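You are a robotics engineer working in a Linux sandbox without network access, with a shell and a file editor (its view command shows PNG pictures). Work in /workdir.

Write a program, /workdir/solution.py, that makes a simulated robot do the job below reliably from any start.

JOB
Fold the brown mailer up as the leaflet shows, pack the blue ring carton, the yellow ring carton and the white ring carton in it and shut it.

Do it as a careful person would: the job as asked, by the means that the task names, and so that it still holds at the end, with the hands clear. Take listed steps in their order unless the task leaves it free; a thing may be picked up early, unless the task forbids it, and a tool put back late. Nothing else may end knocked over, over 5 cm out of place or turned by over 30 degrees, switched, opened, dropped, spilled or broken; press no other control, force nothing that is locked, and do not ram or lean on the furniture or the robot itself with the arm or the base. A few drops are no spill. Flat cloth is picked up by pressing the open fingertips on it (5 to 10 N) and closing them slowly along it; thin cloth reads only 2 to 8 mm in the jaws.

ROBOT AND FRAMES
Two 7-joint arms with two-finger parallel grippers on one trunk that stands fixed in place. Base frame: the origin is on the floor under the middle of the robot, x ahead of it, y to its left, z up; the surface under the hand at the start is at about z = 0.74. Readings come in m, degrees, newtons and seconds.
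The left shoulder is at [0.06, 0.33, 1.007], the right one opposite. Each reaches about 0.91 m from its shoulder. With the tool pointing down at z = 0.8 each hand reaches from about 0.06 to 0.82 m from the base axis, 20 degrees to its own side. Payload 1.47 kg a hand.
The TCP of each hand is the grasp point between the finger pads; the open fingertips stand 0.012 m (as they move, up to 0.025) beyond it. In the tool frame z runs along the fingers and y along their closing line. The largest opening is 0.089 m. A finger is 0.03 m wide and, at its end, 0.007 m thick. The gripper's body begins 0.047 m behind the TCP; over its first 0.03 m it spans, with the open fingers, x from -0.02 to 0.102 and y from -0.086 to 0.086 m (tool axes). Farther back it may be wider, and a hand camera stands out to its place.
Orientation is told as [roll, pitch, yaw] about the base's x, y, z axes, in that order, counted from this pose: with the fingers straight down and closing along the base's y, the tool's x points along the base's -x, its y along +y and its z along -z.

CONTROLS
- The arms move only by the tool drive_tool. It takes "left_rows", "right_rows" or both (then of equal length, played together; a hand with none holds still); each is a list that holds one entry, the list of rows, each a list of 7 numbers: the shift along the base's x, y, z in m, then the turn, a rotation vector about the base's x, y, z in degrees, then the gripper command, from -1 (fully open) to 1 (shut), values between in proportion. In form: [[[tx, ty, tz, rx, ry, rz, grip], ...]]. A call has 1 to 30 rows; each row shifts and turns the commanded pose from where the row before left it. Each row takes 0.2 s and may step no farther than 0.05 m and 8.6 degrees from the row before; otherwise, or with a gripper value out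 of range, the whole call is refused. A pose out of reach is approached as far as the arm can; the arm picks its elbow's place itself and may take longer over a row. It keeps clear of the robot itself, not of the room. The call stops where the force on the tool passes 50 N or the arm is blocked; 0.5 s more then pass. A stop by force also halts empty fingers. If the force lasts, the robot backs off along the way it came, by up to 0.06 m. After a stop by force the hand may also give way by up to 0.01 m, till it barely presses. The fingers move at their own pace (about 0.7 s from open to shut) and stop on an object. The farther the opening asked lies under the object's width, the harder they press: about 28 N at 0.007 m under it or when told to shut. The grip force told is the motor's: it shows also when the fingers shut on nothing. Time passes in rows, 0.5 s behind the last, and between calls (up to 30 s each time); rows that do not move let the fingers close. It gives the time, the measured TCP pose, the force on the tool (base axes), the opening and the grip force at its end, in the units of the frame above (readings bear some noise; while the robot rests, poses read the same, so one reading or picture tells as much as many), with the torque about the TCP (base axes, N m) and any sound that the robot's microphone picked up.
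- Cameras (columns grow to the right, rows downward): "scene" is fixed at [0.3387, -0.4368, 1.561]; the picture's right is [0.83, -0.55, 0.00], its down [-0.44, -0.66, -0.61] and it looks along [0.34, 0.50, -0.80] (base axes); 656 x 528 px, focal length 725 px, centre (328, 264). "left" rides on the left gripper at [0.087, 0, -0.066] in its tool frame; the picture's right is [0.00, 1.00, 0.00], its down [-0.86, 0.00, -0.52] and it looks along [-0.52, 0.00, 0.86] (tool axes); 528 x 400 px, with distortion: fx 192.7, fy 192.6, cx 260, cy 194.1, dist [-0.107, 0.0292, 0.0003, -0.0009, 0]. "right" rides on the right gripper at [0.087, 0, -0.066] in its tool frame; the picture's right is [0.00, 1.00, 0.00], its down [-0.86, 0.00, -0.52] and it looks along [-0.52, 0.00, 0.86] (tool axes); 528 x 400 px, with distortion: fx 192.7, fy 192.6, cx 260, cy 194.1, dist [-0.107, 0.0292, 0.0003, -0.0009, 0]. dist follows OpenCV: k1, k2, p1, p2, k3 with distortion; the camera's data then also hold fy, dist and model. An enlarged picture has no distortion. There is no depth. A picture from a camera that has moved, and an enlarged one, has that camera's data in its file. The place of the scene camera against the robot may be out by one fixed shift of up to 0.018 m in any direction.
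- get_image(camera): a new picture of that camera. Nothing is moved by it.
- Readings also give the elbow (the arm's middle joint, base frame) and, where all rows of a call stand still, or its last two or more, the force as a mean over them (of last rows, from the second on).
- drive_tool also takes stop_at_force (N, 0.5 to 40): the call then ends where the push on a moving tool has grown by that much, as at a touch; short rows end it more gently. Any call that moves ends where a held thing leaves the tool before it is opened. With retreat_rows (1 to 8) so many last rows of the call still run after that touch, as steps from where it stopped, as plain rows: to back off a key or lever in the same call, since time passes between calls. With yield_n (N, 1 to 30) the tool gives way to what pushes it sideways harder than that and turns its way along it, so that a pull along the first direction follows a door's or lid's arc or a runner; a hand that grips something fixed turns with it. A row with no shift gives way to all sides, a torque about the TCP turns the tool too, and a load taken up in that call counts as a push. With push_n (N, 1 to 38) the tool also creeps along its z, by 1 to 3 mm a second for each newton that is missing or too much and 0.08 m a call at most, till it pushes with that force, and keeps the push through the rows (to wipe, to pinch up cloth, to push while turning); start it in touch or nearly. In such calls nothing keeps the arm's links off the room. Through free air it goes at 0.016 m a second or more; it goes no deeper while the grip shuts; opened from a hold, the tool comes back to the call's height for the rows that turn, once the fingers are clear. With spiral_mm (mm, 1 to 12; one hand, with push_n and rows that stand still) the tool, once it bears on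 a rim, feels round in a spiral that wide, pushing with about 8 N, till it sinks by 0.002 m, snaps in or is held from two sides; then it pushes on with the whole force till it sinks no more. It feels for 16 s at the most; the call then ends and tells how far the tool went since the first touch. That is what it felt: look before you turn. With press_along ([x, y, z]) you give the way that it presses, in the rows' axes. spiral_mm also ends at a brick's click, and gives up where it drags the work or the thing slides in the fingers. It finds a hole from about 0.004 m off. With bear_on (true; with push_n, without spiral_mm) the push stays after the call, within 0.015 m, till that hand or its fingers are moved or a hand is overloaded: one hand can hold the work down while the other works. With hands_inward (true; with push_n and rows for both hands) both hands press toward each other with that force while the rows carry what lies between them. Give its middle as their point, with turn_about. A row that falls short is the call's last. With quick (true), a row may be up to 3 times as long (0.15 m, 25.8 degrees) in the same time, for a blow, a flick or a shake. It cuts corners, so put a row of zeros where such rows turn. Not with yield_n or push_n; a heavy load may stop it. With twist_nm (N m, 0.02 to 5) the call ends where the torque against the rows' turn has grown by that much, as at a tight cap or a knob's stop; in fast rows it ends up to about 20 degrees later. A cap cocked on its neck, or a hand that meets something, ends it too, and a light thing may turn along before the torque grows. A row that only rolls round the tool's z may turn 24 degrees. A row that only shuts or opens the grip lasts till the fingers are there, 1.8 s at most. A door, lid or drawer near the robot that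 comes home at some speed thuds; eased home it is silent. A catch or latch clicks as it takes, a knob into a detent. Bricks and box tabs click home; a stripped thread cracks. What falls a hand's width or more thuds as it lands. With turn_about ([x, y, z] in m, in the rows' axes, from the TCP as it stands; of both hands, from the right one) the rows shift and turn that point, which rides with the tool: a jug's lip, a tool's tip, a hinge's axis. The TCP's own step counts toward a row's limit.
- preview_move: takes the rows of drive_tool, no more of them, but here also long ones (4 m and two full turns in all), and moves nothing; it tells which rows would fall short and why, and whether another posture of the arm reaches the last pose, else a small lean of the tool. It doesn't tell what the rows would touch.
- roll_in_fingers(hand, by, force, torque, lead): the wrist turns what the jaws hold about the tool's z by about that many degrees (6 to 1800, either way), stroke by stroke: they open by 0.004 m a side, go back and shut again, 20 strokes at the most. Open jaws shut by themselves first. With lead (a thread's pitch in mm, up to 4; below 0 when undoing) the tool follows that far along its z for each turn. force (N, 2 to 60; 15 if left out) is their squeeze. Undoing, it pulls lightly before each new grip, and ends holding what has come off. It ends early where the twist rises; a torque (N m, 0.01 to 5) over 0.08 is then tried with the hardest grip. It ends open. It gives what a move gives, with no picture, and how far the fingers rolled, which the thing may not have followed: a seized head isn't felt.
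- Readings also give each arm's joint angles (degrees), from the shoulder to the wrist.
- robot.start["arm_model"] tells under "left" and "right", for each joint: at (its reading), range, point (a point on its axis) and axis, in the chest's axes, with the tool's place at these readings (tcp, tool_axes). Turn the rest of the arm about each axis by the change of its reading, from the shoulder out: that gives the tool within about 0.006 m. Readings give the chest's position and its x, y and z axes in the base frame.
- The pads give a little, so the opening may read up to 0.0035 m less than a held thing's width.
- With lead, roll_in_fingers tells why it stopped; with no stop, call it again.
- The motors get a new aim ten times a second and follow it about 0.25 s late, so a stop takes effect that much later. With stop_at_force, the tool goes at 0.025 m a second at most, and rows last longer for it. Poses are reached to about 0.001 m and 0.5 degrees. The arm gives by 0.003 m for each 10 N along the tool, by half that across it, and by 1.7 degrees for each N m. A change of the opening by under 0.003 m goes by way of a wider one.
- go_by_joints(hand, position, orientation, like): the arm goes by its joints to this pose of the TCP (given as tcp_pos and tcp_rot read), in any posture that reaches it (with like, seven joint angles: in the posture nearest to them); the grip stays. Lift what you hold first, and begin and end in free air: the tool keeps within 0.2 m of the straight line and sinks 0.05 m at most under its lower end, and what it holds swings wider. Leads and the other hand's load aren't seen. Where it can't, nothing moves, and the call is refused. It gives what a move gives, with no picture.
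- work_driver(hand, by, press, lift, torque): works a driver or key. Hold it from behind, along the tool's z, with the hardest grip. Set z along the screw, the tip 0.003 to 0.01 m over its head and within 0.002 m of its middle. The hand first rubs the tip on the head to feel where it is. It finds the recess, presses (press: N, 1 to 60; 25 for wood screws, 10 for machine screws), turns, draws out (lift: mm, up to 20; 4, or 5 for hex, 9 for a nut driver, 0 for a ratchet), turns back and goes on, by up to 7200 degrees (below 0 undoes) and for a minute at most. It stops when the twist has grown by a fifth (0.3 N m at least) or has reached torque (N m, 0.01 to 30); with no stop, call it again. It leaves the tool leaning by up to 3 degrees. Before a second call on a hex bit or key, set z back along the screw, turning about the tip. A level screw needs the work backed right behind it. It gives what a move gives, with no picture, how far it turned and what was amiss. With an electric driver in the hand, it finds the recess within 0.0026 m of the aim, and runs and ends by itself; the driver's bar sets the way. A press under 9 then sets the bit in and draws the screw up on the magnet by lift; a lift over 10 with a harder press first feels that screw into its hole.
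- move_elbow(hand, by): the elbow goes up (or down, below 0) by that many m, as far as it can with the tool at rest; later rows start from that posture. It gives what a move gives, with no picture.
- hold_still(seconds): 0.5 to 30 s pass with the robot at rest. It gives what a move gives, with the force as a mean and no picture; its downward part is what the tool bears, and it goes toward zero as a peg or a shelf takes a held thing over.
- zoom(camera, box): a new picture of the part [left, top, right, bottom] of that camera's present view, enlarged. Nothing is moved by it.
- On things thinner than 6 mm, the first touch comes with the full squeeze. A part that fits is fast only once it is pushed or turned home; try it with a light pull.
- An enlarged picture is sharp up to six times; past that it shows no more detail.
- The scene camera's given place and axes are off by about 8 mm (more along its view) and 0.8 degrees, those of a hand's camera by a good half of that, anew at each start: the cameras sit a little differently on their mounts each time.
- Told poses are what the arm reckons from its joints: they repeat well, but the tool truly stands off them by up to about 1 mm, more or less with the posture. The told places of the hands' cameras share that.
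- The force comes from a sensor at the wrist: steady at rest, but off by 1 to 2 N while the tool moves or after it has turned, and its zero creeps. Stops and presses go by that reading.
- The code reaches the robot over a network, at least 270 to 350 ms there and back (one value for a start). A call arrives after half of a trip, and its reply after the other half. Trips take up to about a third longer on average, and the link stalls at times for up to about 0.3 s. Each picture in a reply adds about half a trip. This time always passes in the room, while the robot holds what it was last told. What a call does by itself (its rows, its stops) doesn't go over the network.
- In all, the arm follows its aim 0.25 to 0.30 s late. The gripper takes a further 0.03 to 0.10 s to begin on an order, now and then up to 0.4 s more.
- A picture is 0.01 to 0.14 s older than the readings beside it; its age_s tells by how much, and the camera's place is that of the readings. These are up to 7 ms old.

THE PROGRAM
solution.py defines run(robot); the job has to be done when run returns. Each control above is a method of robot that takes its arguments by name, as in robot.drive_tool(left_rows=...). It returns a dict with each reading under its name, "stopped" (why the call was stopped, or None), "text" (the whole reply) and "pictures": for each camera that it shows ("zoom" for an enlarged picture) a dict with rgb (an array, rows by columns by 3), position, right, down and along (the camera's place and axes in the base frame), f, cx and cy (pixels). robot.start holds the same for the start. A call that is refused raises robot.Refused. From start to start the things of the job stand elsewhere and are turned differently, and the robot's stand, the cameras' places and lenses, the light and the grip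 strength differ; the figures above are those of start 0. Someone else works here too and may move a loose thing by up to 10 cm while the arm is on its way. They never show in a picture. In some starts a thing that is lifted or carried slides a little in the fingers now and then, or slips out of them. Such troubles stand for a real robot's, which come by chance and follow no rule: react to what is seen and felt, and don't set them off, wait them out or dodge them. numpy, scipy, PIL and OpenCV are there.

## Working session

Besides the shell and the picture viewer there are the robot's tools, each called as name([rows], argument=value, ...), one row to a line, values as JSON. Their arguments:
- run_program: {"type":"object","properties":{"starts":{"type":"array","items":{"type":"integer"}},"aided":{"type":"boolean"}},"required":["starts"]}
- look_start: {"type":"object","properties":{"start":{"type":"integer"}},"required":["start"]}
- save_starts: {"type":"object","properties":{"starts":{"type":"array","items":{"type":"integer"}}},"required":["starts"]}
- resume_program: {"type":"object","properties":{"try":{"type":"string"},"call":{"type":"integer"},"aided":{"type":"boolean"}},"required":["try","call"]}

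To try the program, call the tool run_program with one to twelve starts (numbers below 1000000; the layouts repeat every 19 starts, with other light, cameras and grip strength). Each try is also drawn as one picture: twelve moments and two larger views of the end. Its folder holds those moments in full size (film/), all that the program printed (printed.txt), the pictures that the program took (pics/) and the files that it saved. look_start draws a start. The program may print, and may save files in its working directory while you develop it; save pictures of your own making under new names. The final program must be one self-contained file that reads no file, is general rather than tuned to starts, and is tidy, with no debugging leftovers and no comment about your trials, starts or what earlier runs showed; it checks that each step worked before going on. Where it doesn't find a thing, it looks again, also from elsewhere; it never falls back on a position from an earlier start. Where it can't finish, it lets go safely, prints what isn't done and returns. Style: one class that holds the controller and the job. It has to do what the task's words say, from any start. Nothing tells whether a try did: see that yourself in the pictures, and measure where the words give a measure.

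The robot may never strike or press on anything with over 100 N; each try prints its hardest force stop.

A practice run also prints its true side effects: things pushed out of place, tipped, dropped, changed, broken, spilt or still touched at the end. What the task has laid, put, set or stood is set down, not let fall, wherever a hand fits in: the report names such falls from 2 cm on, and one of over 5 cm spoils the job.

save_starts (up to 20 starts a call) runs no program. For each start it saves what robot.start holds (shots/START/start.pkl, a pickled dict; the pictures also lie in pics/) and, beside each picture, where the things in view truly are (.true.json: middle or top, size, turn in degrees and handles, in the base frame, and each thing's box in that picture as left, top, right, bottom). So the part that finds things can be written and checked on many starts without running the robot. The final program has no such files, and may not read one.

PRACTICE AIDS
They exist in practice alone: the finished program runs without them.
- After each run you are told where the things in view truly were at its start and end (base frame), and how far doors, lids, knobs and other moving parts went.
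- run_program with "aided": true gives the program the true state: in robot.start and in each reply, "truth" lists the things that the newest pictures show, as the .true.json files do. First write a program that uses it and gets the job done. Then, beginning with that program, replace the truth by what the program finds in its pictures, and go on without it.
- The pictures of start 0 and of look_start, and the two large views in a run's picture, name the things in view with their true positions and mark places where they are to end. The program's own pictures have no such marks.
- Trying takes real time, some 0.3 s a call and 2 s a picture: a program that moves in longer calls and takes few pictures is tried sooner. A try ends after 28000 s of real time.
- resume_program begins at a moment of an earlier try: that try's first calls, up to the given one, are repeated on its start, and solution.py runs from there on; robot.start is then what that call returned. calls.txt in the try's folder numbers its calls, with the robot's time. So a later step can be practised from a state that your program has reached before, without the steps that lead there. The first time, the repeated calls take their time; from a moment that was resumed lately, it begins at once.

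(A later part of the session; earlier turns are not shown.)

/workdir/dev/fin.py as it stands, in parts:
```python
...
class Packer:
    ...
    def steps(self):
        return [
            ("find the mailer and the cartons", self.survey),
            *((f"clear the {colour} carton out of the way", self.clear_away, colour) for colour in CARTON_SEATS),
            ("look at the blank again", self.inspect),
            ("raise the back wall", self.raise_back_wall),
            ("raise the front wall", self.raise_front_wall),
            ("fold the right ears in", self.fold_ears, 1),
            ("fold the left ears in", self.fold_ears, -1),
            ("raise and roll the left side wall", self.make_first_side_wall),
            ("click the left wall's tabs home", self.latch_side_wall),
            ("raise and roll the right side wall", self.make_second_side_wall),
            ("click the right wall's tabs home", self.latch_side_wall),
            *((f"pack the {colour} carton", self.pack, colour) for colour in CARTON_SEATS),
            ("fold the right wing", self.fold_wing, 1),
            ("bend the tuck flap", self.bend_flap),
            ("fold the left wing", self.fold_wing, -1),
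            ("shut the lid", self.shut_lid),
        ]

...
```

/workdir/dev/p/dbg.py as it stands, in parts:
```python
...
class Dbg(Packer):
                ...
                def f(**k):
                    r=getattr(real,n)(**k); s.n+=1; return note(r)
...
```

```bash
cd /workdir/runs/043_start89; awk '/== shut/,/TROUBLE/' log.txt | cut -c1-170; echo; cd ../043_start88; awk '/== shut/,/let_go/' log.txt | tail -11 | cut -c1-170
```

```text
== shut the lid 382
383 shut_lid+3:travel t823 R(202 -21 155)f(0 0 0)w30.1 M(-1 0 1)1/0 
385 shut_lid+3:travel t829 R(214 100 90)f(0 1 0)w79.5 
386 shut_lid+3:travel t832 R(213 100 43)f(0 0 0)w79.5 
387 shut_lid+4:travel t833 L(-200 -39 155)f(0 0 0)w41.9 
389 shut_lid+4:travel t838 L(-160 121 187)f(0 -2 2)w30.1 
390 shut_lid+5 t840 L(-11 121 187)f(0 -1 1)w30.1 
391 shut_lid+6 t846 L(-10 -37 128)f(-1 -2 3)w30.1 lid=46 tuck=68 
392 shut_lid+8 t849 R(8 76 32)f(-1 0 0)w79.5 B=91 
393 shut_lid+10 t850 L(-10 -30 118)f(0 -4 3)w40.8 M(0 1 1)1/0 tuck=85 
394 shut_lid+10 t852 L(-10 -21 112)f(0 -5 4)w50.4 M(0 4 1)-1/0 lid=49 tuck=92 b(571 44 757 -3 0) y(567 -51 757 -4 0) w(533 -3 757 176 0) 
395 shut_lid+10 t853 L(-10 -15 106)f(0 -5 4)w61.1 M(0 5 1)-1/0 lid=52 tuck=98 Rw=88 
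396 shut_lid+10 t855 L(-10 -14 93)f(-1 -5 4)w71.5 lid=60 
397 shut_lid+10 t856 L(-9 -18 79)f(-1 -6 6)w71.5 M(1 5 1)-1/0 lid=64 tuck=96 
398 shut_lid+12 t858 L(-9 -14 76)f(0 -3 15)w71.2 M(1 6 1)-1/0 tuck=100 
399 shut_lid+12 t859 L(-10 -25 68)f(1 -2 5)w86.7 M(0 5 1)-1/0 F=86 lid=75 tuck=61 Lw=88 
400 shut_lid+12 t861 L(-10 -26 58)f(0 -2 4)w86.4 lid=82 tuck=56 
401 shut_lid+12 t862 L(-10 -25 58)f(-1 -2 12)w68.8 F=90 lid=83 tuck=67 
402 shut_lid+13:let_go t863 L(-10 -27 60)f(0 -3 3)w66.4 R(9 76 33)f(0 1 0)w79.5 
403 shut_lid+13:let_go t864 L(-10 -27 60)f(0 -3 3)w66.4 R(9 76 33)f(0 1 0)w79.5 
405 shut_lid+13:let_go t867 L(-10 -26 84)f(0 -4 2)w65.9 R(10 75 80)f(0 -1 -1)w79.5 M(1 6 1)-2/0 lid=71 tuck=64  <in row 2 (left hand): the held thing left the tool; the c
405 shut_lid+13:let_go t867 L(-10 -26 84)f(0 -4 2)w65.9 R(10 75 80)f(0 -1 -1)w79.5 
406 confirm+3:inspect t869 L(-201 -40 155)f(0 -2 1)w65.6 M(-3 10 1)-6/0 lid=50 tuck=56 b(580 46 757 -9 0) y(568 -49 757 -9 0) w(537 3 757 171 0) 
408 confirm+3:inspect t875 L(-201 -40 155)f(0 -1 -1)w65.6 R(202 -21 151)f(0 0 0)w79.5 
  fit (555.6 0.2 -9.0) q0.85 err(0.6 -0.8 0.0)
  fold ('lid', 0) 55 true 49.5
TROUBLE the lid stands at only 55 degrees

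412 shut_lid+8 t901 R(9 76 34)f(0 0 0)w79.9 B=91 
413 shut_lid+10 t902 L(-10 -30 119)f(-1 -2 2)w40.3 tuck=86 
414 shut_lid+10 t904 L(-11 -21 112)f(-1 -3 3)w50.0 M(2 4 1)-2/0 lid=49 tuck=94 b(527 50 757 179 0) 
415 shut_lid+10 t906 L(-11 -15 105)f(-1 -4 3)w60.8 lid=52 tuck=101 
416 shut_lid+10 t907 L(-11 -14 92)f(-2 -4 2)w70.7 lid=60 
417 shut_lid+10 t909 L(-10 -17 78)f(0 -3 4)w70.7 lid=64 
418 shut_lid+12 t911 L(-9 -16 71)f(0 -1 8)w67.7 lid=70 tuck=103 
419 shut_lid+12 t912 L(-10 -24 69)f(0 3 3)w86.8 M(2 1 1)-1/0 tuck=102 b(524 50 757 179 0) 
420 shut_lid+12 t914 L(-10 -25 58)f(-2 0 5)w86.8 lid=81 tuck=97 
421 shut_lid+12 t916 L(-9 -27 57)f(0 0 9)w68.0 M(4 0 1)-1/0 lid=85 tuck=94 y(525 -48 757 1 0) w(489 0 757 1 0) 
422 shut_lid+13:let_go t917 L(-9 -28 58)f(0 -1 1)w66.1 R(9 75 34)f(0 0 0)w79.9 
```

```bash
cd /workdir/runs/043_start103; grep edge log.txt; awk '/== raise the front/,/TROUBLE/' log.txt | cut -c1-170 | sed 's/raise_front_wall/rf/' | uniq | head -24; grep -B4 "== raise the front" log.txt | cut -c1-100; echo; cd ../042_start84; awk '/== raise the front/,/let_go/' log.txt | tail -9| cut -c1-170 | sed 's/raise_front_wall/rf/'
```

```text
  edge 482.0
  edge 483.0
== raise the front wall 109
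110 rf+2:travel t255 L(-50 17 70)f(-1 -1 -1) M(1 0 1)-1/0 
111 rf+2:travel t258 L(-50 16 10)f(0 0 0) 
112 rf+3:press t260 L(-50 17 4)f(-1 -1 15) 
113 rf+3:press t262 L(-50 17 4)f(-2 -3 18) 
114 rf+4:travel t265 L(-49 17 4)f(-2 -3 18) R(66 -135 60)f(1 -1 -1) 
115 rf+5 t268 L(-49 17 4)f(-2 -3 18) R(65 -120 -27)f(1 -1 -1) 
116 rf+6 t273 L(-52 19 1)f(-1 3 12) R(66 -65 29)f(4 -6 -2) M(-2 32 1)17/0 F=43 B=76 Lfe=1 
117 rf+7:overbend t275 L(-52 19 1)f(-1 4 12) R(66 -53 34)f(3 -4 -4) M(-3 36 1)19/0 F=51 
118 rf+7:overbend t277 L(-52 19 1)f(-2 4 12) R(66 -40 27)f(4 -5 0) M(-7 43 1)23/0 
119 rf+7:overbend t278 L(-52 19 1)f(-2 4 12) R(66 -37 24)f(3 -5 0) M(-8 44 1)24/0 
120 rf+8 t281 L(-52 19 1)f(-2 3 12) R(65 -96 36)f(1 -1 -1) F=26 
121 rf+9:shift t282 L(-52 19 1)f(-2 3 12) R(65 -110 76)f(1 -1 -1) 
122 rf+10:let_go t284 L(-51 20 3)f(0 -1 3) M(-7 44 1)24/0 
123 rf+10:let_go t285 L(-51 21 3)f(0 -1 3) 
125 rf+10:let_go t288 L(-53 16 81)f(0 0 0) M(-8 44 1)24/0  <in row 3 (left hand): the held thing left the tool; the commanded pose is now the >
125 rf+10:let_go t288 L(-53 16 81)f(0 0 0) 
126 confirm+3:inspect t291 L(-201 -28 151)f(-1 0 0) R(202 -36 154)f(1 -1 -1) 
  fit (542.4 -4.9 2.8) q0.20 err(-63.6 -29.9 -23.2)
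  fit (542.3 -4.6 3.0) q0.21 err(-63.7 -29.6 -23.0)
  fit (607.0 25.2 26.5) q0.97 err(1.0 0.2 0.5)
  fit (565.4 64.6 27.2) q0.00 err(-40.6 39.6 1.2)
  fit (565.4 16.4 -4.0) q0.00 err(-40.6 -8.6 -30.0)
  fit (565.4 64.0 27.2) q0.00 err(-40.6 39.0 1.2)
107 confirm+3:inspect t251 L(-200 -27 155)f(-1 -1 -2) R(199 -33 156)f(0 -1 -1) 
  fit (562.3 15.7 1.6) q1.00 err(0.3 0.7 0.6)
  fold ('back', 0) 75 true 78.9
  fold ('lid', 0) 5 true -10.7
== raise the front wall 109

169 rf+4:travel t373 L(-50 16 4)f(-3 -4 20) R(65 -134 60)f(0 0 0) 
170 rf+5 t376 L(-50 16 4)f(-3 -4 20) R(65 -121 -27)f(0 0 0) 
171 rf+6 t382 L(-50 19 4)f(0 2 17) R(62 -65 31)f(0 -6 2) M(1 6 1)2/0 F=92 
172 rf+7:overbend t384 L(-50 19 3)f(0 3 15) R(64 -55 35)f(-1 -5 -2) M(2 10 1)4/0 F=97 B=78 
173 rf+7:overbend t386 L(-50 19 3)f(0 3 16) R(63 -39 30)f(-2 -4 3) F=123 
174 rf+7:overbend t387 L(-50 19 3)f(0 3 16) R(63 -35 27)f(-2 -3 4) F=130 
175 rf+8 t390 L(-50 19 3)f(0 3 15) R(65 -96 36)f(0 0 0) F=67 
176 rf+9:shift t391 L(-50 19 3)f(0 3 15) R(66 -110 76)f(0 0 0) 
177 rf+10:let_go t392 L(-49 18 5)f(1 0 2) 
```

```bash
cd /workdir/runs/043_start93; awk '/== pack the blue/,0' log.txt | grep -vE "lambda|inspect|  fit" | head -17 | tail -14 | cut -c1-150; echo; cd ../043_start104;  n=$(grep -n TROUBLE log.txt | head -1 | cut -d: -f1); sed -n "$((n-3)),$((n))p" log.txt | cut -c1-120; echo; cd ../043_start90; n=$(grep -n TROUBLE log.txt | tail -1 | cut -d: -f1); sed -n "$((n-7)),$((n-1))p" log.txt | cut -c1-170; cd /workdir/dev; cat > q1.py <<'E'
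import glob,re
for d in sorted(glob.glob('/workdir/runs/04[23]_start*')):
    L=open(d+'/log.txt').read(); o=d[-3:]
    for a,b in (('raise_back_wall+11','raise_back_wall+16'),('raise_front_wall+4','raise_front_wall+8')):
        t=L[L.index(a):L.index(b)]; M=re.findall(r'M\((\S+) (\S+) \S+\)(\S+)/',t); f=re.findall(r'L\([^)]*\)f\(\S+ \S+ (\S+)\)',t)
        o+=f" {a[6]} f{f[1 if a[6]=='b' else 0]}>{f[-1]} {','.join(M[-1]) if M else '-'}"
    print(o,end=' | ')
E
python q1.py
```

```text
253 approach+4:travel t548 L(-364 -25 102)f(0 0 0) 
  carton blue (449 381 -91) (38, 60, 28) 0.77 err(0.1 -0.3 -0.8)
255 pick+2:travel t550 L(-365 -24 75)f(0 0 0)w63.9 
256 pick+2:travel t554 L(-365 -24 13)f(0 0 0)w63.9 
257 pick+3:grip t556 L(-365 -24 12)f(0 0 0)w38.1 
258 lay_in+12 t558 L(-317 -26 51)f(0 0 -1)w29.7 b(450 369 754 87 0)  <in row 8 (left hand): the held thing left the tool; the commanded pose is now th
TROUBLE stopped in row 8 (left hand): the held thing left the tool; the commanded pose is now the measured one
269 approach+4:travel t572 L(-201 -21 155)f(0 0 0)w29.7 M(0 0 1)0/0 
271 approach+4:travel t576 L(-306 -32 155)f(0 0 0) 
272 approach+4:travel t579 L(-307 -32 102)f(0 0 0) 
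  carton blue (451 370 88) (38, 60, 28) 0.83 err(1.2 0.7 1.3)
274 approach+8:travel t582 L(-201 -20 155)f(0 0 0) 
275 approach+4:travel t584 L(-354 -24 154)f(0 0 0) 
276 approach+4:travel t587 L(-354 -23 102)f(0 0 0) 

  carton white (450 -425 -91) (38, 60, 28) 0.73 err(-0.3 2.1 -0.8)
317 pick+2:travel t703 R(405 -89 75)f(0 0 0)w64.0 
318 pick+2:travel t706 R(406 -88 27)f(0 -1 1)w64.0 w(485 -397 754 89 0)  <in row 13 (right hand): the force on the tool 
TROUBLE something is in the way of the hand

190 lift_side_wall+8 t433 L(-140 -3 84)f(-1 1 0)w59.8 R(55 -57 25)f(2 -1 6)w2.7 M(1 1 1)-0/0 Lfe=89 Lbe=87 Lo=84 Lt=7 Li=6 Ro=1 
191 make_first_side_wall+5 t436 L(-251 -3 121)f(0 0 0)w59.8 M(0 1 1)-0/0 Lfe=86 Lo=39 Lt=1 Li=1 
192 square_walls+3:travel t438 L(-98 6 120)f(0 0 0)w29.9 Lbe=81 
193 square_walls+3:travel t442 L(-97 6 30)f(0 0 0)w29.9 
194 square_walls+4 t444 L(-92 6 31)f(-1 0 0)w3.1 M(0 2 1)-0/0 Lfe=90 Lbe=90 Lo=36 
195 square_walls+5:pinch t446 L(-92 6 31)f(0 0 0)w3.1 M(0 2 2)-0/0 
196 square_walls+6:shift t448 L(-90 7 25)f(-2 -1 1)w3.1 M(2 2 2)-0/0 F=92 B=73 Lfe=91 Lbe=91  <in row 8 (left hand): the force on the tool passed its limit at 50 N (the r
t76 b f22>22 -3,-1,0 f f19>16 1,6,3 | t77 b f23>25 0,-3,1 f f20>17 0,5,3 | t78 b f20>21 0,0,2 f f19>16 2,6,3 | t79 b f22>21 -1,0,1 f f20>16 2,7,4 | t80 b f23>22 -1,-2,0 f f22>17 4,9,5 | t81 b f21>20 0,-1,2 f f19>17 3,7,4 | t82 b f21>22 -1,-1,1 f f19>16 0,6,2 | t83 b f22>21 -3,-2,2 f f21>18 0,3,2 | t84 b f18>19 -2,0,0 f f20>16 2,10,4 | t85 b f21>21 -2,-1,1 f f20>18 0,4,2 | t86 b f21>21 -2,-1,1 f f20>18 1,5,2 | t87 b f22>21 -2,-1,1 f f20>17 2,8,3 | 101 b f20>20 -3,-3,0 f f20>18 2,4,2 | 103 b f19>19 -2,-2,-0 f f18>12 -8,44,24 | 104 b f21>20 0,-2,0 f f21>18 3,10,5 | t88 b f21>21 -1,0,1 f f21>19 2,4,1 | t89 b f19>20 -1,-2,1 f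 f20>18 0,4,3 | t90 b f20>20 1,-1,0 f f19>17 1,6,3 | t91 b f21>19 -3,0,0 f f20>17 1,5,4 | t92 b f21>21 -2,-1,1 f f21>19 1,4,2 | t93 b f20>21 -1,-2,1 f f20>16 1,8,4 | t94 b f20>20 -2,-1,1 f f20>17 1,5,2 | 
```

```bash
cd /workdir/dev && wc p/*.py && cat p/head.py p/job.py p/move.py
```

```text
  127   768  7000 p/carry.py
  109   542  7151 p/dbg.py
  269  1660 14945 p/fold.py
  288  1980 14027 p/head.py
   79   323  3218 p/job.py
   85   559  4971 p/lid.py
  148   919  7911 p/move.py
  178  1160 10357 p/see.py
    4     3    43 p/tail.py
 1287  7914 69623 total
"""Fold a mailer from its blank, pack three ring cartons in it and shut it.

Lengths are in mm, angles in degrees.
A place is (x, y, turn) on the table. The mailer's own axes start at the middle of its base:
X to the right, Y toward the lid, Z up; at turn 0 the lid points away from the robot.
A pose of a hand is (x, y, z of the fingertips, yaw, lean toward x, lean toward y, opening).
"""
import itertools
import re
from types import SimpleNamespace

import cv2
import numpy as np
from scipy.ndimage import map_coordinates
from scipy.optimize import least_squares
from scipy.spatial.transform import Rotation

HANDS = ("left", "right")
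SIGNS = {"left": 1, "right": -1}
SHOULDERS = {"left": (60, 330), "right": (60, -330)}
DOWN = np.diag([-1.0, 1, -1])
OPEN = 89.0
CARD = 3.0
FREE_HEIGHT = 155
TRIES = 5
CARTON_LIES = ((38, 60, 28), (28, 60, 38))
CARTON_SEATS = {"blue": (-48, 20), "yellow": (48, 20), "white": (0, -16)}
BOXED = {("front", 0): 88, ("back", 0): 88, ("lid", 0): -15, **dict.fromkeys(itertools.product(("front ear", "back ear"), (-1, 1)), 90)}
NOTCH_PAIRS = np.array([((152.7, 72), (-152.7, -72)), ((152.7, -72), (-152.7, 72)),
                        ((152.7, -74.5), (-86.5, 234)), ((86.5, 234), (-152.7, -74.5))])


def both_sides(half):
    return half + [(-x, y) for x, y in reversed(half)]


def die_line():
    """For each (panel, side): its parent, how far out its crease lies, which way it extends, and its outline."""
    base, front, back, lid = ("base", 0), ("front", 0), ("back", 0), ("lid", 0)
    panels = {
        base: (None, 0, (0, 1), both_sides([(95.8, -57.4), (95.8, 57.4)])),
        front: (base, 57.4, (0, -1), both_sides([(4, -102.5), (10.5, -112.2), (93.7, -112.2), (93.7, -57.4)])),
        back: (base, 57.4, (0, 1), both_sides([(93.7, 57.4), (93.7, 112.7)])),
        lid: (back, 112.7, (0, 1), both_sides([(85, 112.7), (85, 224.2)])),
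        ("flap", 0): (lid, 224.2, (0, 1), both_sides([(80, 224.2), (80, 254), (77, 264), (70, 271), (60, 273.5)])),
    }
    ear = np.array([(92.6, 60.2), (142, 60.2), (146.2, 64.3), (146.2, 95), (121, 108.8), (92.6, 110.5)])
    wing = np.array([(84.4, 115.8), (91.5, 116.3), (107, 128), (126, 154.5), (130.8, 164), (130.8, 202.5), (84.4, 218)])
    outer = np.array([(95.8, -58.9), (151.5, -58.9), (151.5, 58.9), (95.8, 58.9)])
    top = np.array([(150.8, -55), (157.6, -55), (157.6, 55), (150.8, 55)])
    inner = np.array(both_sides([(55, 157.6), (52, 211), (41, 211), (41, 213.7), (19, 213.7), (19, 211)]))[:, ::-1]
    for side in (-1, 1):
        panels["front ear", side] = (front, 92.6, (side, 0), ear * (side, -1))
        panels["back ear", side] = (back, 92.6, (side, 0), ear * (side, 1))
        panels["wing", side] = (lid, 84.4, (side, 0), wing * (side, 1))
        panels["outer", side] = (base, 95.8, (side, 0), outer * (side, 1))
        panels["top", side] = (("outer", side), 150.8, (side, 0), top * (side, 1))
        panels["inner", side] = (("top", side), 157.6, (side, 0), inner * (side, 1))
    return panels


PANELS = die_line()


def side_wall(side):
    return [(name, side) for name in ("outer", "top", "inner")]


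def wrap(degrees, period=360):
    return (degrees + period / 2) % period - period / 2


def polar(radius, degrees):
    return radius * np.array([np.cos(np.radians(degrees)), np.sin(np.radians(degrees))])


def rotation(axis, degrees):
    return Rotation.from_rotvec(np.radians(degrees) * np.asarray(axis, float)).as_matrix()


def placed(points, places, table):
    """Base-frame positions of a thing's own points, for one place or an array of places."""
    points, places = np.asarray(points, float), np.asarray(places, float)
    x, y, turn = (places[..., i].reshape(places.shape[:-1] + (1,) * (points.ndim - 1)) for i in range(3))
    sin, cos = np.sin(np.radians(turn)), np.cos(np.radians(turn))
    right, ahead, up = np.moveaxis(points, -1, 0)
    return np.stack(np.broadcast_arrays(x + sin * right + cos * ahead, y - cos * right + sin * ahead, table + up), -1)


def beads(outline, spacing=7):
    """Points strung along a closed outline, its corners among them."""
    sides = zip(np.asarray(outline, float), np.roll(outline, -1, 0))
    return np.vstack([np.linspace(a, b, int(np.linalg.norm(b - a) / spacing) + 1, endpoint=False) for a, b in sides])


def dots(outline, spacing=20):
    """Points spread evenly inside an outline."""
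    ticks = np.arange(-290.0, 291, spacing)
    inside = [dot for dot in itertools.product(ticks, ticks) if cv2.pointPolygonTest(np.float32(outline), dot, False) > 0]
    return np.reshape(inside, (-1, 2))


def folded(folds, points_of=beads):
    """Points and normal of each panel of a mailer whose creases are bent by these angles."""
    frames, shape = {None: (np.eye(3), np.array([0, 0, CARD / 2]))}, {}
    for name, (parent, distance, (x, y), outline) in PANELS.items():
        (axes, origin), crease = frames[parent], distance * np.array([x, y, 0])
        bent = axes @ rotation([y, -x, 0], folds.get(name, 0))
        frames[name] = bent, origin + (axes - bent) @ crease
        shape[name] = points_of(outline) @ bent[:, :2].T + frames[name][1], bent[:, 2]
    return shape


def search(score, middle, spans, steps, rounds=3):
    """The best place on a grid that is refined round by round, and its score."""
    spans, steps = np.array(spans, float), np.array(steps, float)
    for _ in range(rounds):
        ticks = (np.arange(-(span // step), span // step + 1) * step for span, step in zip(spans, steps))
        grid = middle + np.array(list(itertools.product(*ticks)))
        scores = np.concatenate([score(part) for part in np.array_split(grid, len(grid) // 1000 + 1)])
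        middle, spans, steps = grid[scores.argmax()], 1.4 * steps, steps / 3
    return middle, scores.max()


def grey_pixels(rgb, spread):
    red, green, blue = np.moveaxis(rgb, -1, 0)
    return rgb[(abs(np.log(red / blue)) < 1.5 * spread) & (abs(np.log(green ** 2 / red / blue)) < spread) & (green > 35)]


def colour_cast(picture):
    """A camera's tint, from a picture that shows much of the grey table."""
    grey = grey_pixels(cv2.blur(picture["rgb"] + 2.0, (3, 3)), 0.25)
    return np.median(grey / grey[:, 1:2], axis=0)


def make_view(picture, cast):
    """A hand camera's picture, balanced so that the table is 1 in each colour, with maps of where it shows brown card."""
    rgb = cv2.GaussianBlur(np.float32((picture["rgb"] + 2.0) / cast), (0, 0), 0.7)
    rgb /= np.median(grey_pixels(rgb, 0.17)[:, 1])
    red, green, blue = np.moveaxis(rgb, -1, 0)
    hue = np.clip((red / green - 0.98) / 0.05, 0, 1) * np.clip((blue / red - 0.22) / 0.1, 0, 1)
    brown = hue * np.clip((red / blue - 1.25) / 0.3, 0, 1)
    hidden = cv2.dilate(((green < 0.42) & (brown < 0.3)).astype(np.uint8), np.ones((3, 3), np.uint8))
    return SimpleNamespace(
        rgb=rgb, card=hue * np.maximum(red - blue, 0), brown=2 * brown - 1,
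        hidden=cv2.morphologyEx(hidden, cv2.MORPH_OPEN, np.ones((9, 9), np.uint8)) > 0,
        position=1000 * np.array(picture["position"]), axes=np.column_stack([picture[k] for k in ("right", "down", "along")]),
        focus=np.array([picture["f"], picture.get("fy", picture["f"])]), centre=np.array([picture["cx"], picture["cy"]]) - 0.5,
        lens=picture.get("dist", np.zeros(5)), error=np.zeros(6))


def project(view, points):
    """Pixels of base-frame points; view.error is the camera's shift and turn on its mount."""
    local = ((points - view.position) @ view.axes - view.error[:3]) @ rotation(view.error[3:], 1)
    x, y = (np.clip(local[..., i] / np.maximum(local[..., 2], 1e-3), -4, 4) for i in (0, 1))
    (k1, k2, p1, p2, k3), r = view.lens, x * x + y * y
    radial = 1 + r * (k1 + r * (k2 + r * k3))
    bent = x * radial + 2 * p1 * x * y + p2 * (r + 2 * x * x), y * radial + 2 * p2 * x * y + p1 * (r + 2 * y * y)
    return np.stack(bent, -1) * view.focus + view.centre


def sample(image, pixels, outside=0.0):
    if image.ndim == 3:
        return np.stack([sample(image[..., i], pixels, outside) for i in range(3)], -1)
    return map_coordinates(np.asarray(image, np.float32), np.moveaxis(pixels[..., ::-1], -1, 0), order=1, cval=outside)


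def silhouette(view, outlines):
    mask = np.zeros(view.card.shape, np.uint8)
    for outline in outlines:
        cv2.fillPoly(mask, [np.round(16 * project(view, outline)).astype(np.int32)], 1, shift=4)
    return mask


def match_edges(view, shape, panels, place, table, reach):
    """Pair points of these panels' outlines with the nearest border of brown card, up to reach pixels off.

    Gives the points (mailer's axes), their normals and the borders' offsets in the picture, and how many were sought.
    """
    mask = silhouette(view, [placed(outline, place, table) for outline, _ in shape.values()])
    starts = np.vstack([shape[name][0] for name in panels])
    ends = np.vstack([np.roll(shape[name][0], -1, 0) for name in panels])
    faces = np.vstack([np.tile(CARD / 2 * shape[name][1], (len(shape[name][0]), 1)) for name in panels])
    points = (starts + ends) / 2
    pixels, ahead, raised = (project(view, placed(p, place, table)) for p in (points, ends, points + faces))
    normals = (ahead - pixels)[:, ::-1] * (1, -1) / np.linalg.norm(ahead - pixels + 1e-9, axis=1)[:, None]
    normals *= np.where(sample(mask, pixels + 3 * normals) > 0.5, -1, 1)[:, None]
    points += faces * np.sign(((raised - pixels) * normals).sum(1))[:, None]
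    sought = (sample(mask, pixels - 3 * normals) > 0.5) & (sample(mask, pixels + 2 * normals, 1) < 0.5)
    sought &= (sample(mask | view.hidden, pixels + 6 * normals, 1) < 0.5) & (sample(view.hidden, pixels - 3 * normals, 1) < 0.5)
    offsets = np.arange(-reach - 2, reach + 2.1, 0.5)
    lines = pixels[:, None] + offsets[:, None] * normals[:, None]
    card = sample(view.card, lines, np.nan)
    drop, offsets = np.nan_to_num(card[:, :-8] - card[:, 8:]), offsets[4:-4]
    best = (drop * (1 - 0.3 * abs(offsets) / reach)).argmax(1)
    rows = np.arange(len(best))
    found = sought & (drop[rows, best] > 0.08) & (drop[rows, best] > 0.5 * card[rows, best])
    weights = np.maximum(drop - 0.6 * drop[rows, best, None], 1e-9) * (abs(offsets - offsets[best, None]) < 4)
    borders = (pixels * normals).sum(1) + (weights * offsets).sum(1) / weights.sum(1)
    return points[found], normals[found], borders[found], sought.sum()


def tone(rgb, colour, ground):
    """How much like this colour each pixel is, from 0 to 1; white is judged against the ground's brightness."""
    red, green, blue = np.moveaxis(rgb, -1, 0)
    tones = {"blue": (np.log(blue / red) - 0.1) / 0.5,
             "yellow": (0.99 - (red + blue + 0.04) / 2 / green) / 0.08 * (red > green),
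             "white": np.log(np.minimum(red, blue) / ground) / 0.45 * (blue > 0.7 * red)}
    return np.clip(tones[colour], 0, 1)


def top_corners(size):
    return np.array([(-1, -1, 2), (1, -1, 2), (1, 1, 2), (-1, 1, 2)]) * size / 2


def carton_score(view, tones, sides, size, places, floor):
    """How clearly a carton's edges show in a picture's tones at each of the places; sides is the tone of its sides."""
    corners, steps, middles = top_corners(size), [], []
    for level in (corners, corners * (1, 1, 0)):
        starts = project(view, placed(level, places, floor))[:, :, None]
        edges = np.roll(starts, -1, 1) - starts
        pixels = starts + np.linspace(0.07, 0.93, 7)[:, None] * edges
        outward = edges[..., ::-1] * (-1, 1) / np.linalg.norm(edges + 1e-9, axis=-1, keepdims=True)
        steps.append(sum(sample(tones, pixels - gap * outward) - sample(tones, pixels + gap * outward, 1) for gap in (1.2, 2.5)).mean(2) / 2)
        middles.append(pixels)
    facing = ((middles[1] - middles[0]) * outward).sum(3).mean(2) > 0
    return np.where(facing, (1 - sides) * steps[0] + sides * steps[1], steps[0]).mean(1)


def tool_axes(pose):
    return rotation([-pose[5], pose[4], 0], 1) @ rotation([0, 0, 1], pose[3]) @ DOWN


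def pose_from(tip, axes, like):
    """The pose with these tool axes; its yaw is counted on from that of like, whose opening it keeps."""
    up = -axes[:, 2]
    lean = np.degrees(up[:2] / np.sinc(np.arccos(min(up[2], 1)) / np.pi))
    level = rotation([lean[1], -lean[0], 0], 1) @ axes
    return np.r_[tip, like[3] + wrap(np.degrees(np.arctan2(-level[1, 0], -level[0, 0])) - like[3]), lean, like[6]]


def tip_length(opening):
    """How far the fingertips stand beyond the TCP."""
    return np.sqrt(55.0 ** 2 - (opening / 2 - 9) ** 2) - 30


def tcp_of(pose):
    return pose[:3] - tool_axes(pose)[:, 2] * tip_length(pose[6])


def hand_boxes(opening):
    """Opposite corners of boxes round the fingers, their links, the body and the camera (tool axes, from the fingertips)."""
    half = opening / 2
    return np.array([((-16, half, -50), (16, half + 8, 0)), ((-16, -half - 8, -50), (16, -half, 0)),
                     ((-16, -half - 48, -90), (16, half + 48, -50)), ((-57, -50, -300), (40, 50, -73)), ((40, -18, -130), (112, 18, -90))])


def hits(pose, points):
    """How many of the points a hand at this pose would touch, or nearly."""
    local = (points - pose[:3]) @ tool_axes(pose)
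    return sum(((local > low - 2) & (local < high + 2)).all(1).sum() for low, high in hand_boxes(pose[6]))


def row_between(start, end):
    turn = Rotation.from_matrix(tool_axes(end) @ tool_axes(start).T).as_rotvec(degrees=True)
    return np.r_[(tcp_of(end) - tcp_of(start)) / 1000, turn, np.clip(1 - 2 * end[6] / OPEN, -1, 1)].tolist()


def above(pose, height):
    return pose + [0, 0, height, 0, 0, 0, 0]


def at_least(pose, z):
    return above(pose, max(0, z - pose[2]))


def bearing(hand, point):
    x, y = np.subtract(point[:2], SHOULDERS[hand])
    return np.degrees(np.arctan2(y, x))


def spin(hand, pose):
    """How far the wrist is wound at this pose; it runs from 5 to 355."""
    return SIGNS[hand] * (pose[3] - bearing(hand, pose))


def in_reach(hand, pose):
    return np.linalg.norm(pose[:2] + 4.3 * pose[4:6] - SHOULDERS[hand]) < 790 - 0.1 * pose[2]


class Packer:
    """The controller of both arms and the job that they do."""

    def __init__(self, robot):
        self.robot = robot
        self.reading = robot.start
        self.aim = {hand: np.r_[np.zeros(6), OPEN] for hand in HANDS}
        self.settle()
        self.camera_error = {hand: np.zeros(6) for hand in HANDS}
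        self.cast = {hand: colour_cast(robot.start["pictures"][hand]) for hand in HANDS}
        self.table = 740.0
        self.edge = None
        self.work_y = 0
        self.place = None
        self.folds = {}
        self.firm = list(PANELS)
        self.cartons = {}
        self.side = 1
        self.load = None
        self.clicks = 0

    def steps(self):
        return [
            ("find the mailer and the cartons", self.survey),
            *((f"clear the {colour} carton out of the way", self.clear_away, colour) for colour in CARTON_SEATS),
            ("look at the blank again", self.inspect),
            ("raise the back wall", self.raise_back_wall),
            ("raise the front wall", self.raise_front_wall),
            ("fold the right ears in", self.fold_ears, 1),
            ("fold the left ears in", self.fold_ears, -1),
            ("raise and roll the left side wall", self.make_first_side_wall),
            ("click the left wall's tabs home", self.latch_side_wall),
            ("raise and roll the right side wall", self.make_second_side_wall),
            ("click the right wall's tabs home", self.latch_side_wall),
            *((f"pack the {colour} carton", self.pack, colour) for colour in CARTON_SEATS),
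            ("fold the right wing", self.fold_wing, 1),
            ("bend the tuck flap", self.bend_flap),
            ("fold the left wing", self.fold_wing, -1),
            ("shut the lid", self.shut_lid),
        ]

    def work(self):
        steps = self.steps()
        while steps and self.attempt(*steps[0]):
            steps.pop(0)
        print("Not done: " + "; ".join(step[0] for step in steps) if steps else "The mailer is packed and shut.")

    def attempt(self, words, step, *arguments):
        """Do a step; where it or its check fails, let go, look and try again."""
        for again in range(TRIES):
            try:
                if again and self.cartons:
                    self.inspect()
                self.keep_handy()
                step(*arguments)
                return True
            except (RuntimeError, self.robot.Refused) as trouble:
                print(f"Could not {words}: {trouble}")
                self.let_go_safely()
        return False

    def give_up_load(self):
        """Set down what is carried, or note where it was lost."""
        if self.load:
            hand, colour = self.load
            self.cartons[colour].place = self.aim[hand][[0, 1, 3]]
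            self.reading = self.robot.hold_still(seconds=1)
            if self.holds(hand):
                self.park(hand, colour)

    def let_go_safely(self):
        for action in (self.give_up_load, lambda: self.let_go(*HANDS)):
            try:
                action()
            except (RuntimeError, self.robot.Refused) as trouble:
                print(f"While letting go: {trouble}")
            self.load = None

    # ---- Moving ----

    def measured(self, hand):
        axes = Rotation.from_euler("xyz", self.reading[hand + "_tcp_rot"], degrees=True).as_matrix() @ DOWN
        tip = 1000 * np.array(self.reading[hand + "_tcp_pos"]) + axes[:, 2] * tip_length(self.aim[hand][6])
        return pose_from(tip, axes, self.aim[hand])

    def force(self, hand):
        return np.array(self.reading[hand + "_contact_force"])

    def opening(self, hand):
        return 1000 * self.reading[hand + "_gripper_width"]

    def holds(self, hand):
        return self.opening(hand) > self.aim[hand][6] + 2

    def settle(self, hands=HANDS):
        """Count further moves from where the hands really are."""
        self.aim.update({hand: self.measured(hand) for hand in hands})

    def tracks(self, ways, step):
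        """Cut the hands' ways into short pieces that keep pace with each other."""
        ways = {hand: np.atleast_2d(way) for hand, way in ways.items()}
        tracks = {hand: [self.aim[hand]] for hand in ways}
        for leg in range(max(map(len, ways.values()))):
            ends = {hand: way[min(leg, len(way) - 1)] for hand, way in ways.items()}
            changes = [ends[hand] - tracks[hand][-1] for hand in ways]
            count = max(max(np.linalg.norm(change[:3]) / step, np.linalg.norm(change[3:6]) / 7.5) for change in changes)
            for hand, end in ends.items():
                poses = np.linspace(tracks[hand][-1], end, int(max(count - 1e-6, 0)) + 2)[1:]
                tracks[hand] += [np.r_[pose[:6], end[6]] for pose in poses]
        return tracks

    def move(self, ways, step=35, rest=0, **options):
        """Take the hands through their poses, by at most step a row; tells whether a touch that was asked for ended it."""
        tracks = {hand: track + track[-1:] * rest for hand, track in self.tracks(ways, step).items()}
        for first in range(0, max(map(len, tracks.values())) - 1, 30):
            part = {hand: track[first:first + 31] for hand, track in tracks.items()}
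            rows = {hand + "_rows": [list(map(row_between, poses, poses[1:]))] for hand, poses in part.items()}
            self.reading = self.robot.drive_tool(**rows, **options)
            self.aim.update({hand: poses[-1] for hand, poses in part.items()})
            self.clicks += str(self.reading.get("heard")).count("click")
            stopped = self.reading["stopped"] or next((key for key in self.reading if "out of reach" in key), None)
            if stopped:
                row = first + int((re.findall(r"row (\d+)", stopped) or [1])[0])
                self.aim.update({hand: track[min(row, len(track) - 1)] for hand, track in tracks.items()})
                self.settle(ways)
                if "as was asked" in stopped:
                    return True
                if "left the tool" not in stopped or self.load:
                    raise RuntimeError(stopped)
                return self.move({hand: track[row:] for hand, track in tracks.items()}, 1.2 * step, **options)
        return False

    def shift(self, hand, by, **options):
        return self.move({hand: self.aim[hand] + np.r_[by, 0, 0, 0, 0]}, **options)

    def grip(self, hand, opening, rest=0):
        self.move({hand: np.r_[self.aim[hand][:6], opening]}, rest=rest)

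    def pinch(self, hand, what):
        self.grip(hand, 0, rest=1)
        if self.opening(hand) < 1.2:
            raise RuntimeError(f"the fingers missed the {what}")

    def press(self, hand, gap, push=22):
        """Go down by gap and on until the hand pushes straight down with this force."""
        zero, touch = self.force(hand), above(self.aim[hand], -gap)
        give = np.r_[polar(-0.15, bearing(hand, touch)), -1 / 2.3, 0, 0, 0, 0]
        self.move({hand: [touch, touch + push * give]}, step=4, rest=2)
        error = self.force(hand) - zero - [0, 0, push]
        if abs(error).max() > 2.5:
            self.shift(hand, np.clip(error / 2.5, -4, 4), step=3, rest=2)

    def hold_height(self, hand, z):
        """Make up for the give of the arm until the fingertips are at z, or push as hard as the card bears."""
        for _ in range(3):
            missing = z - self.measured(hand)[2]
            rise = max(missing, min(0, self.force(hand)[2] - 38) / 2)
            if not -1 < rise < 0.4:
                self.shift(hand, (0, 0, rise), step=4, rest=2)

    def let_go(self, *hands):
        """Ease off, open the fingers and lift the hands clear."""
        self.move({hand: above(self.measured(hand), 1) for hand in hands}, step=5)
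        widths = {hand: self.opening(hand) + 20 if self.holds(hand) else self.aim[hand][6] for hand in hands}
        opened = {hand: np.r_[self.aim[hand][:6], np.clip(width, 30, OPEN)] for hand, width in widths.items()}
        self.move(opened)
        self.move({hand: at_least(pose, self.table + 85) for hand, pose in opened.items()})

    def home(self, hand, yaw):
        """A free spot beside the mailer, from which the hand's camera sees it and where the hand can turn round."""
        sign = SIGNS[hand]
        y = sign * (200 + max(sign * self.place[1], sign * self.work_y))
        pose = np.r_[max(self.place[0] - 30, 340), y, self.table + FREE_HEIGHT, yaw, 0, 0, self.aim[hand][6]]
        pose[3] += sign * max(0, 8 - spin(hand, pose))
        return pose

    def swing(self, hand, yaw):
        """Turn the hand round where it is, by the joints, into the posture with the elbow up."""
        goal = np.r_[self.aim[hand][:3], yaw, 0, 0, self.aim[hand][6]]
        posture = [-SIGNS[hand] * bearing(hand, goal), 0, 0, 130, 0, 50, float(np.clip(spin(hand, goal) - 180, -170, 170))]
        self.reading = self.robot.go_by_joints(
            hand=hand, position=(tcp_of(goal) / 1000).tolist(), orientation=[0, 0, float(wrap(yaw))], like=posture)
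        self.aim[hand] = goal
        if self.reading["stopped"]:
            self.settle()
            raise RuntimeError(self.reading["stopped"])

    def travel(self, goals, height=FREE_HEIGHT):
        """Go to the goals by way of this height, and feel for obstacles on the way down."""
        level = self.table + height
        turning = [hand for hand, goal in goals.items() if abs(goal[3] - self.aim[hand][3]) > 60]
        if turning:
            self.move({hand: [at_least(self.aim[hand], level), self.home(hand, self.aim[hand][3])] for hand in turning})
        for hand in turning:
            self.swing(hand, self.home(hand, goals[hand][3])[3])
        self.move({hand: [at_least(self.aim[hand], level), at_least(goal, level)] for hand, goal in goals.items()})
        if any(goal[2] < level for goal in goals.values()) and self.move(goals, step=5, stop_at_force=8):
            raise RuntimeError("something is in the way of the hand")

    # ---- Poses in the mailer's axes, mirrored for work on its left side ----

    @property
    def worker(self):
        return HANDS[self.side > 0]

    @property
    def holder(self):
        return HANDS[self.side < 0]

    def along(self, vector):
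        return rotation([0, 0, 1], self.place[2] - 90) @ (np.asarray(vector, float) * [self.side, 1, 1])

    def pose(self, point, yaw=0, lean=(0, 0), opening=0, at=(0, 0, 0)):
        """The pose that brings the spot at (tool axes, from the fingertips) to a point of the mailer."""
        pose = np.r_[self.place[:2], self.table, self.side * yaw + self.place[2], self.along([*lean, 0])[:2], opening]
        pose[:3] += self.along(point) - tool_axes(pose) @ (np.array(at) * [1, self.side, 1])
        return pose

    def offset(self, pose, vector):
        return pose + np.r_[self.along(vector), 0, 0, 0, 0]

    def turned(self, pose, pivot, axis, degrees):
        """A pose swung about a line of the mailer."""
        turn, pivot = rotation(self.along(axis), self.side * degrees), self.pose(pivot)[:3]
        return pose_from(pivot + turn @ (pose[:3] - pivot), turn @ tool_axes(pose), pose)
```

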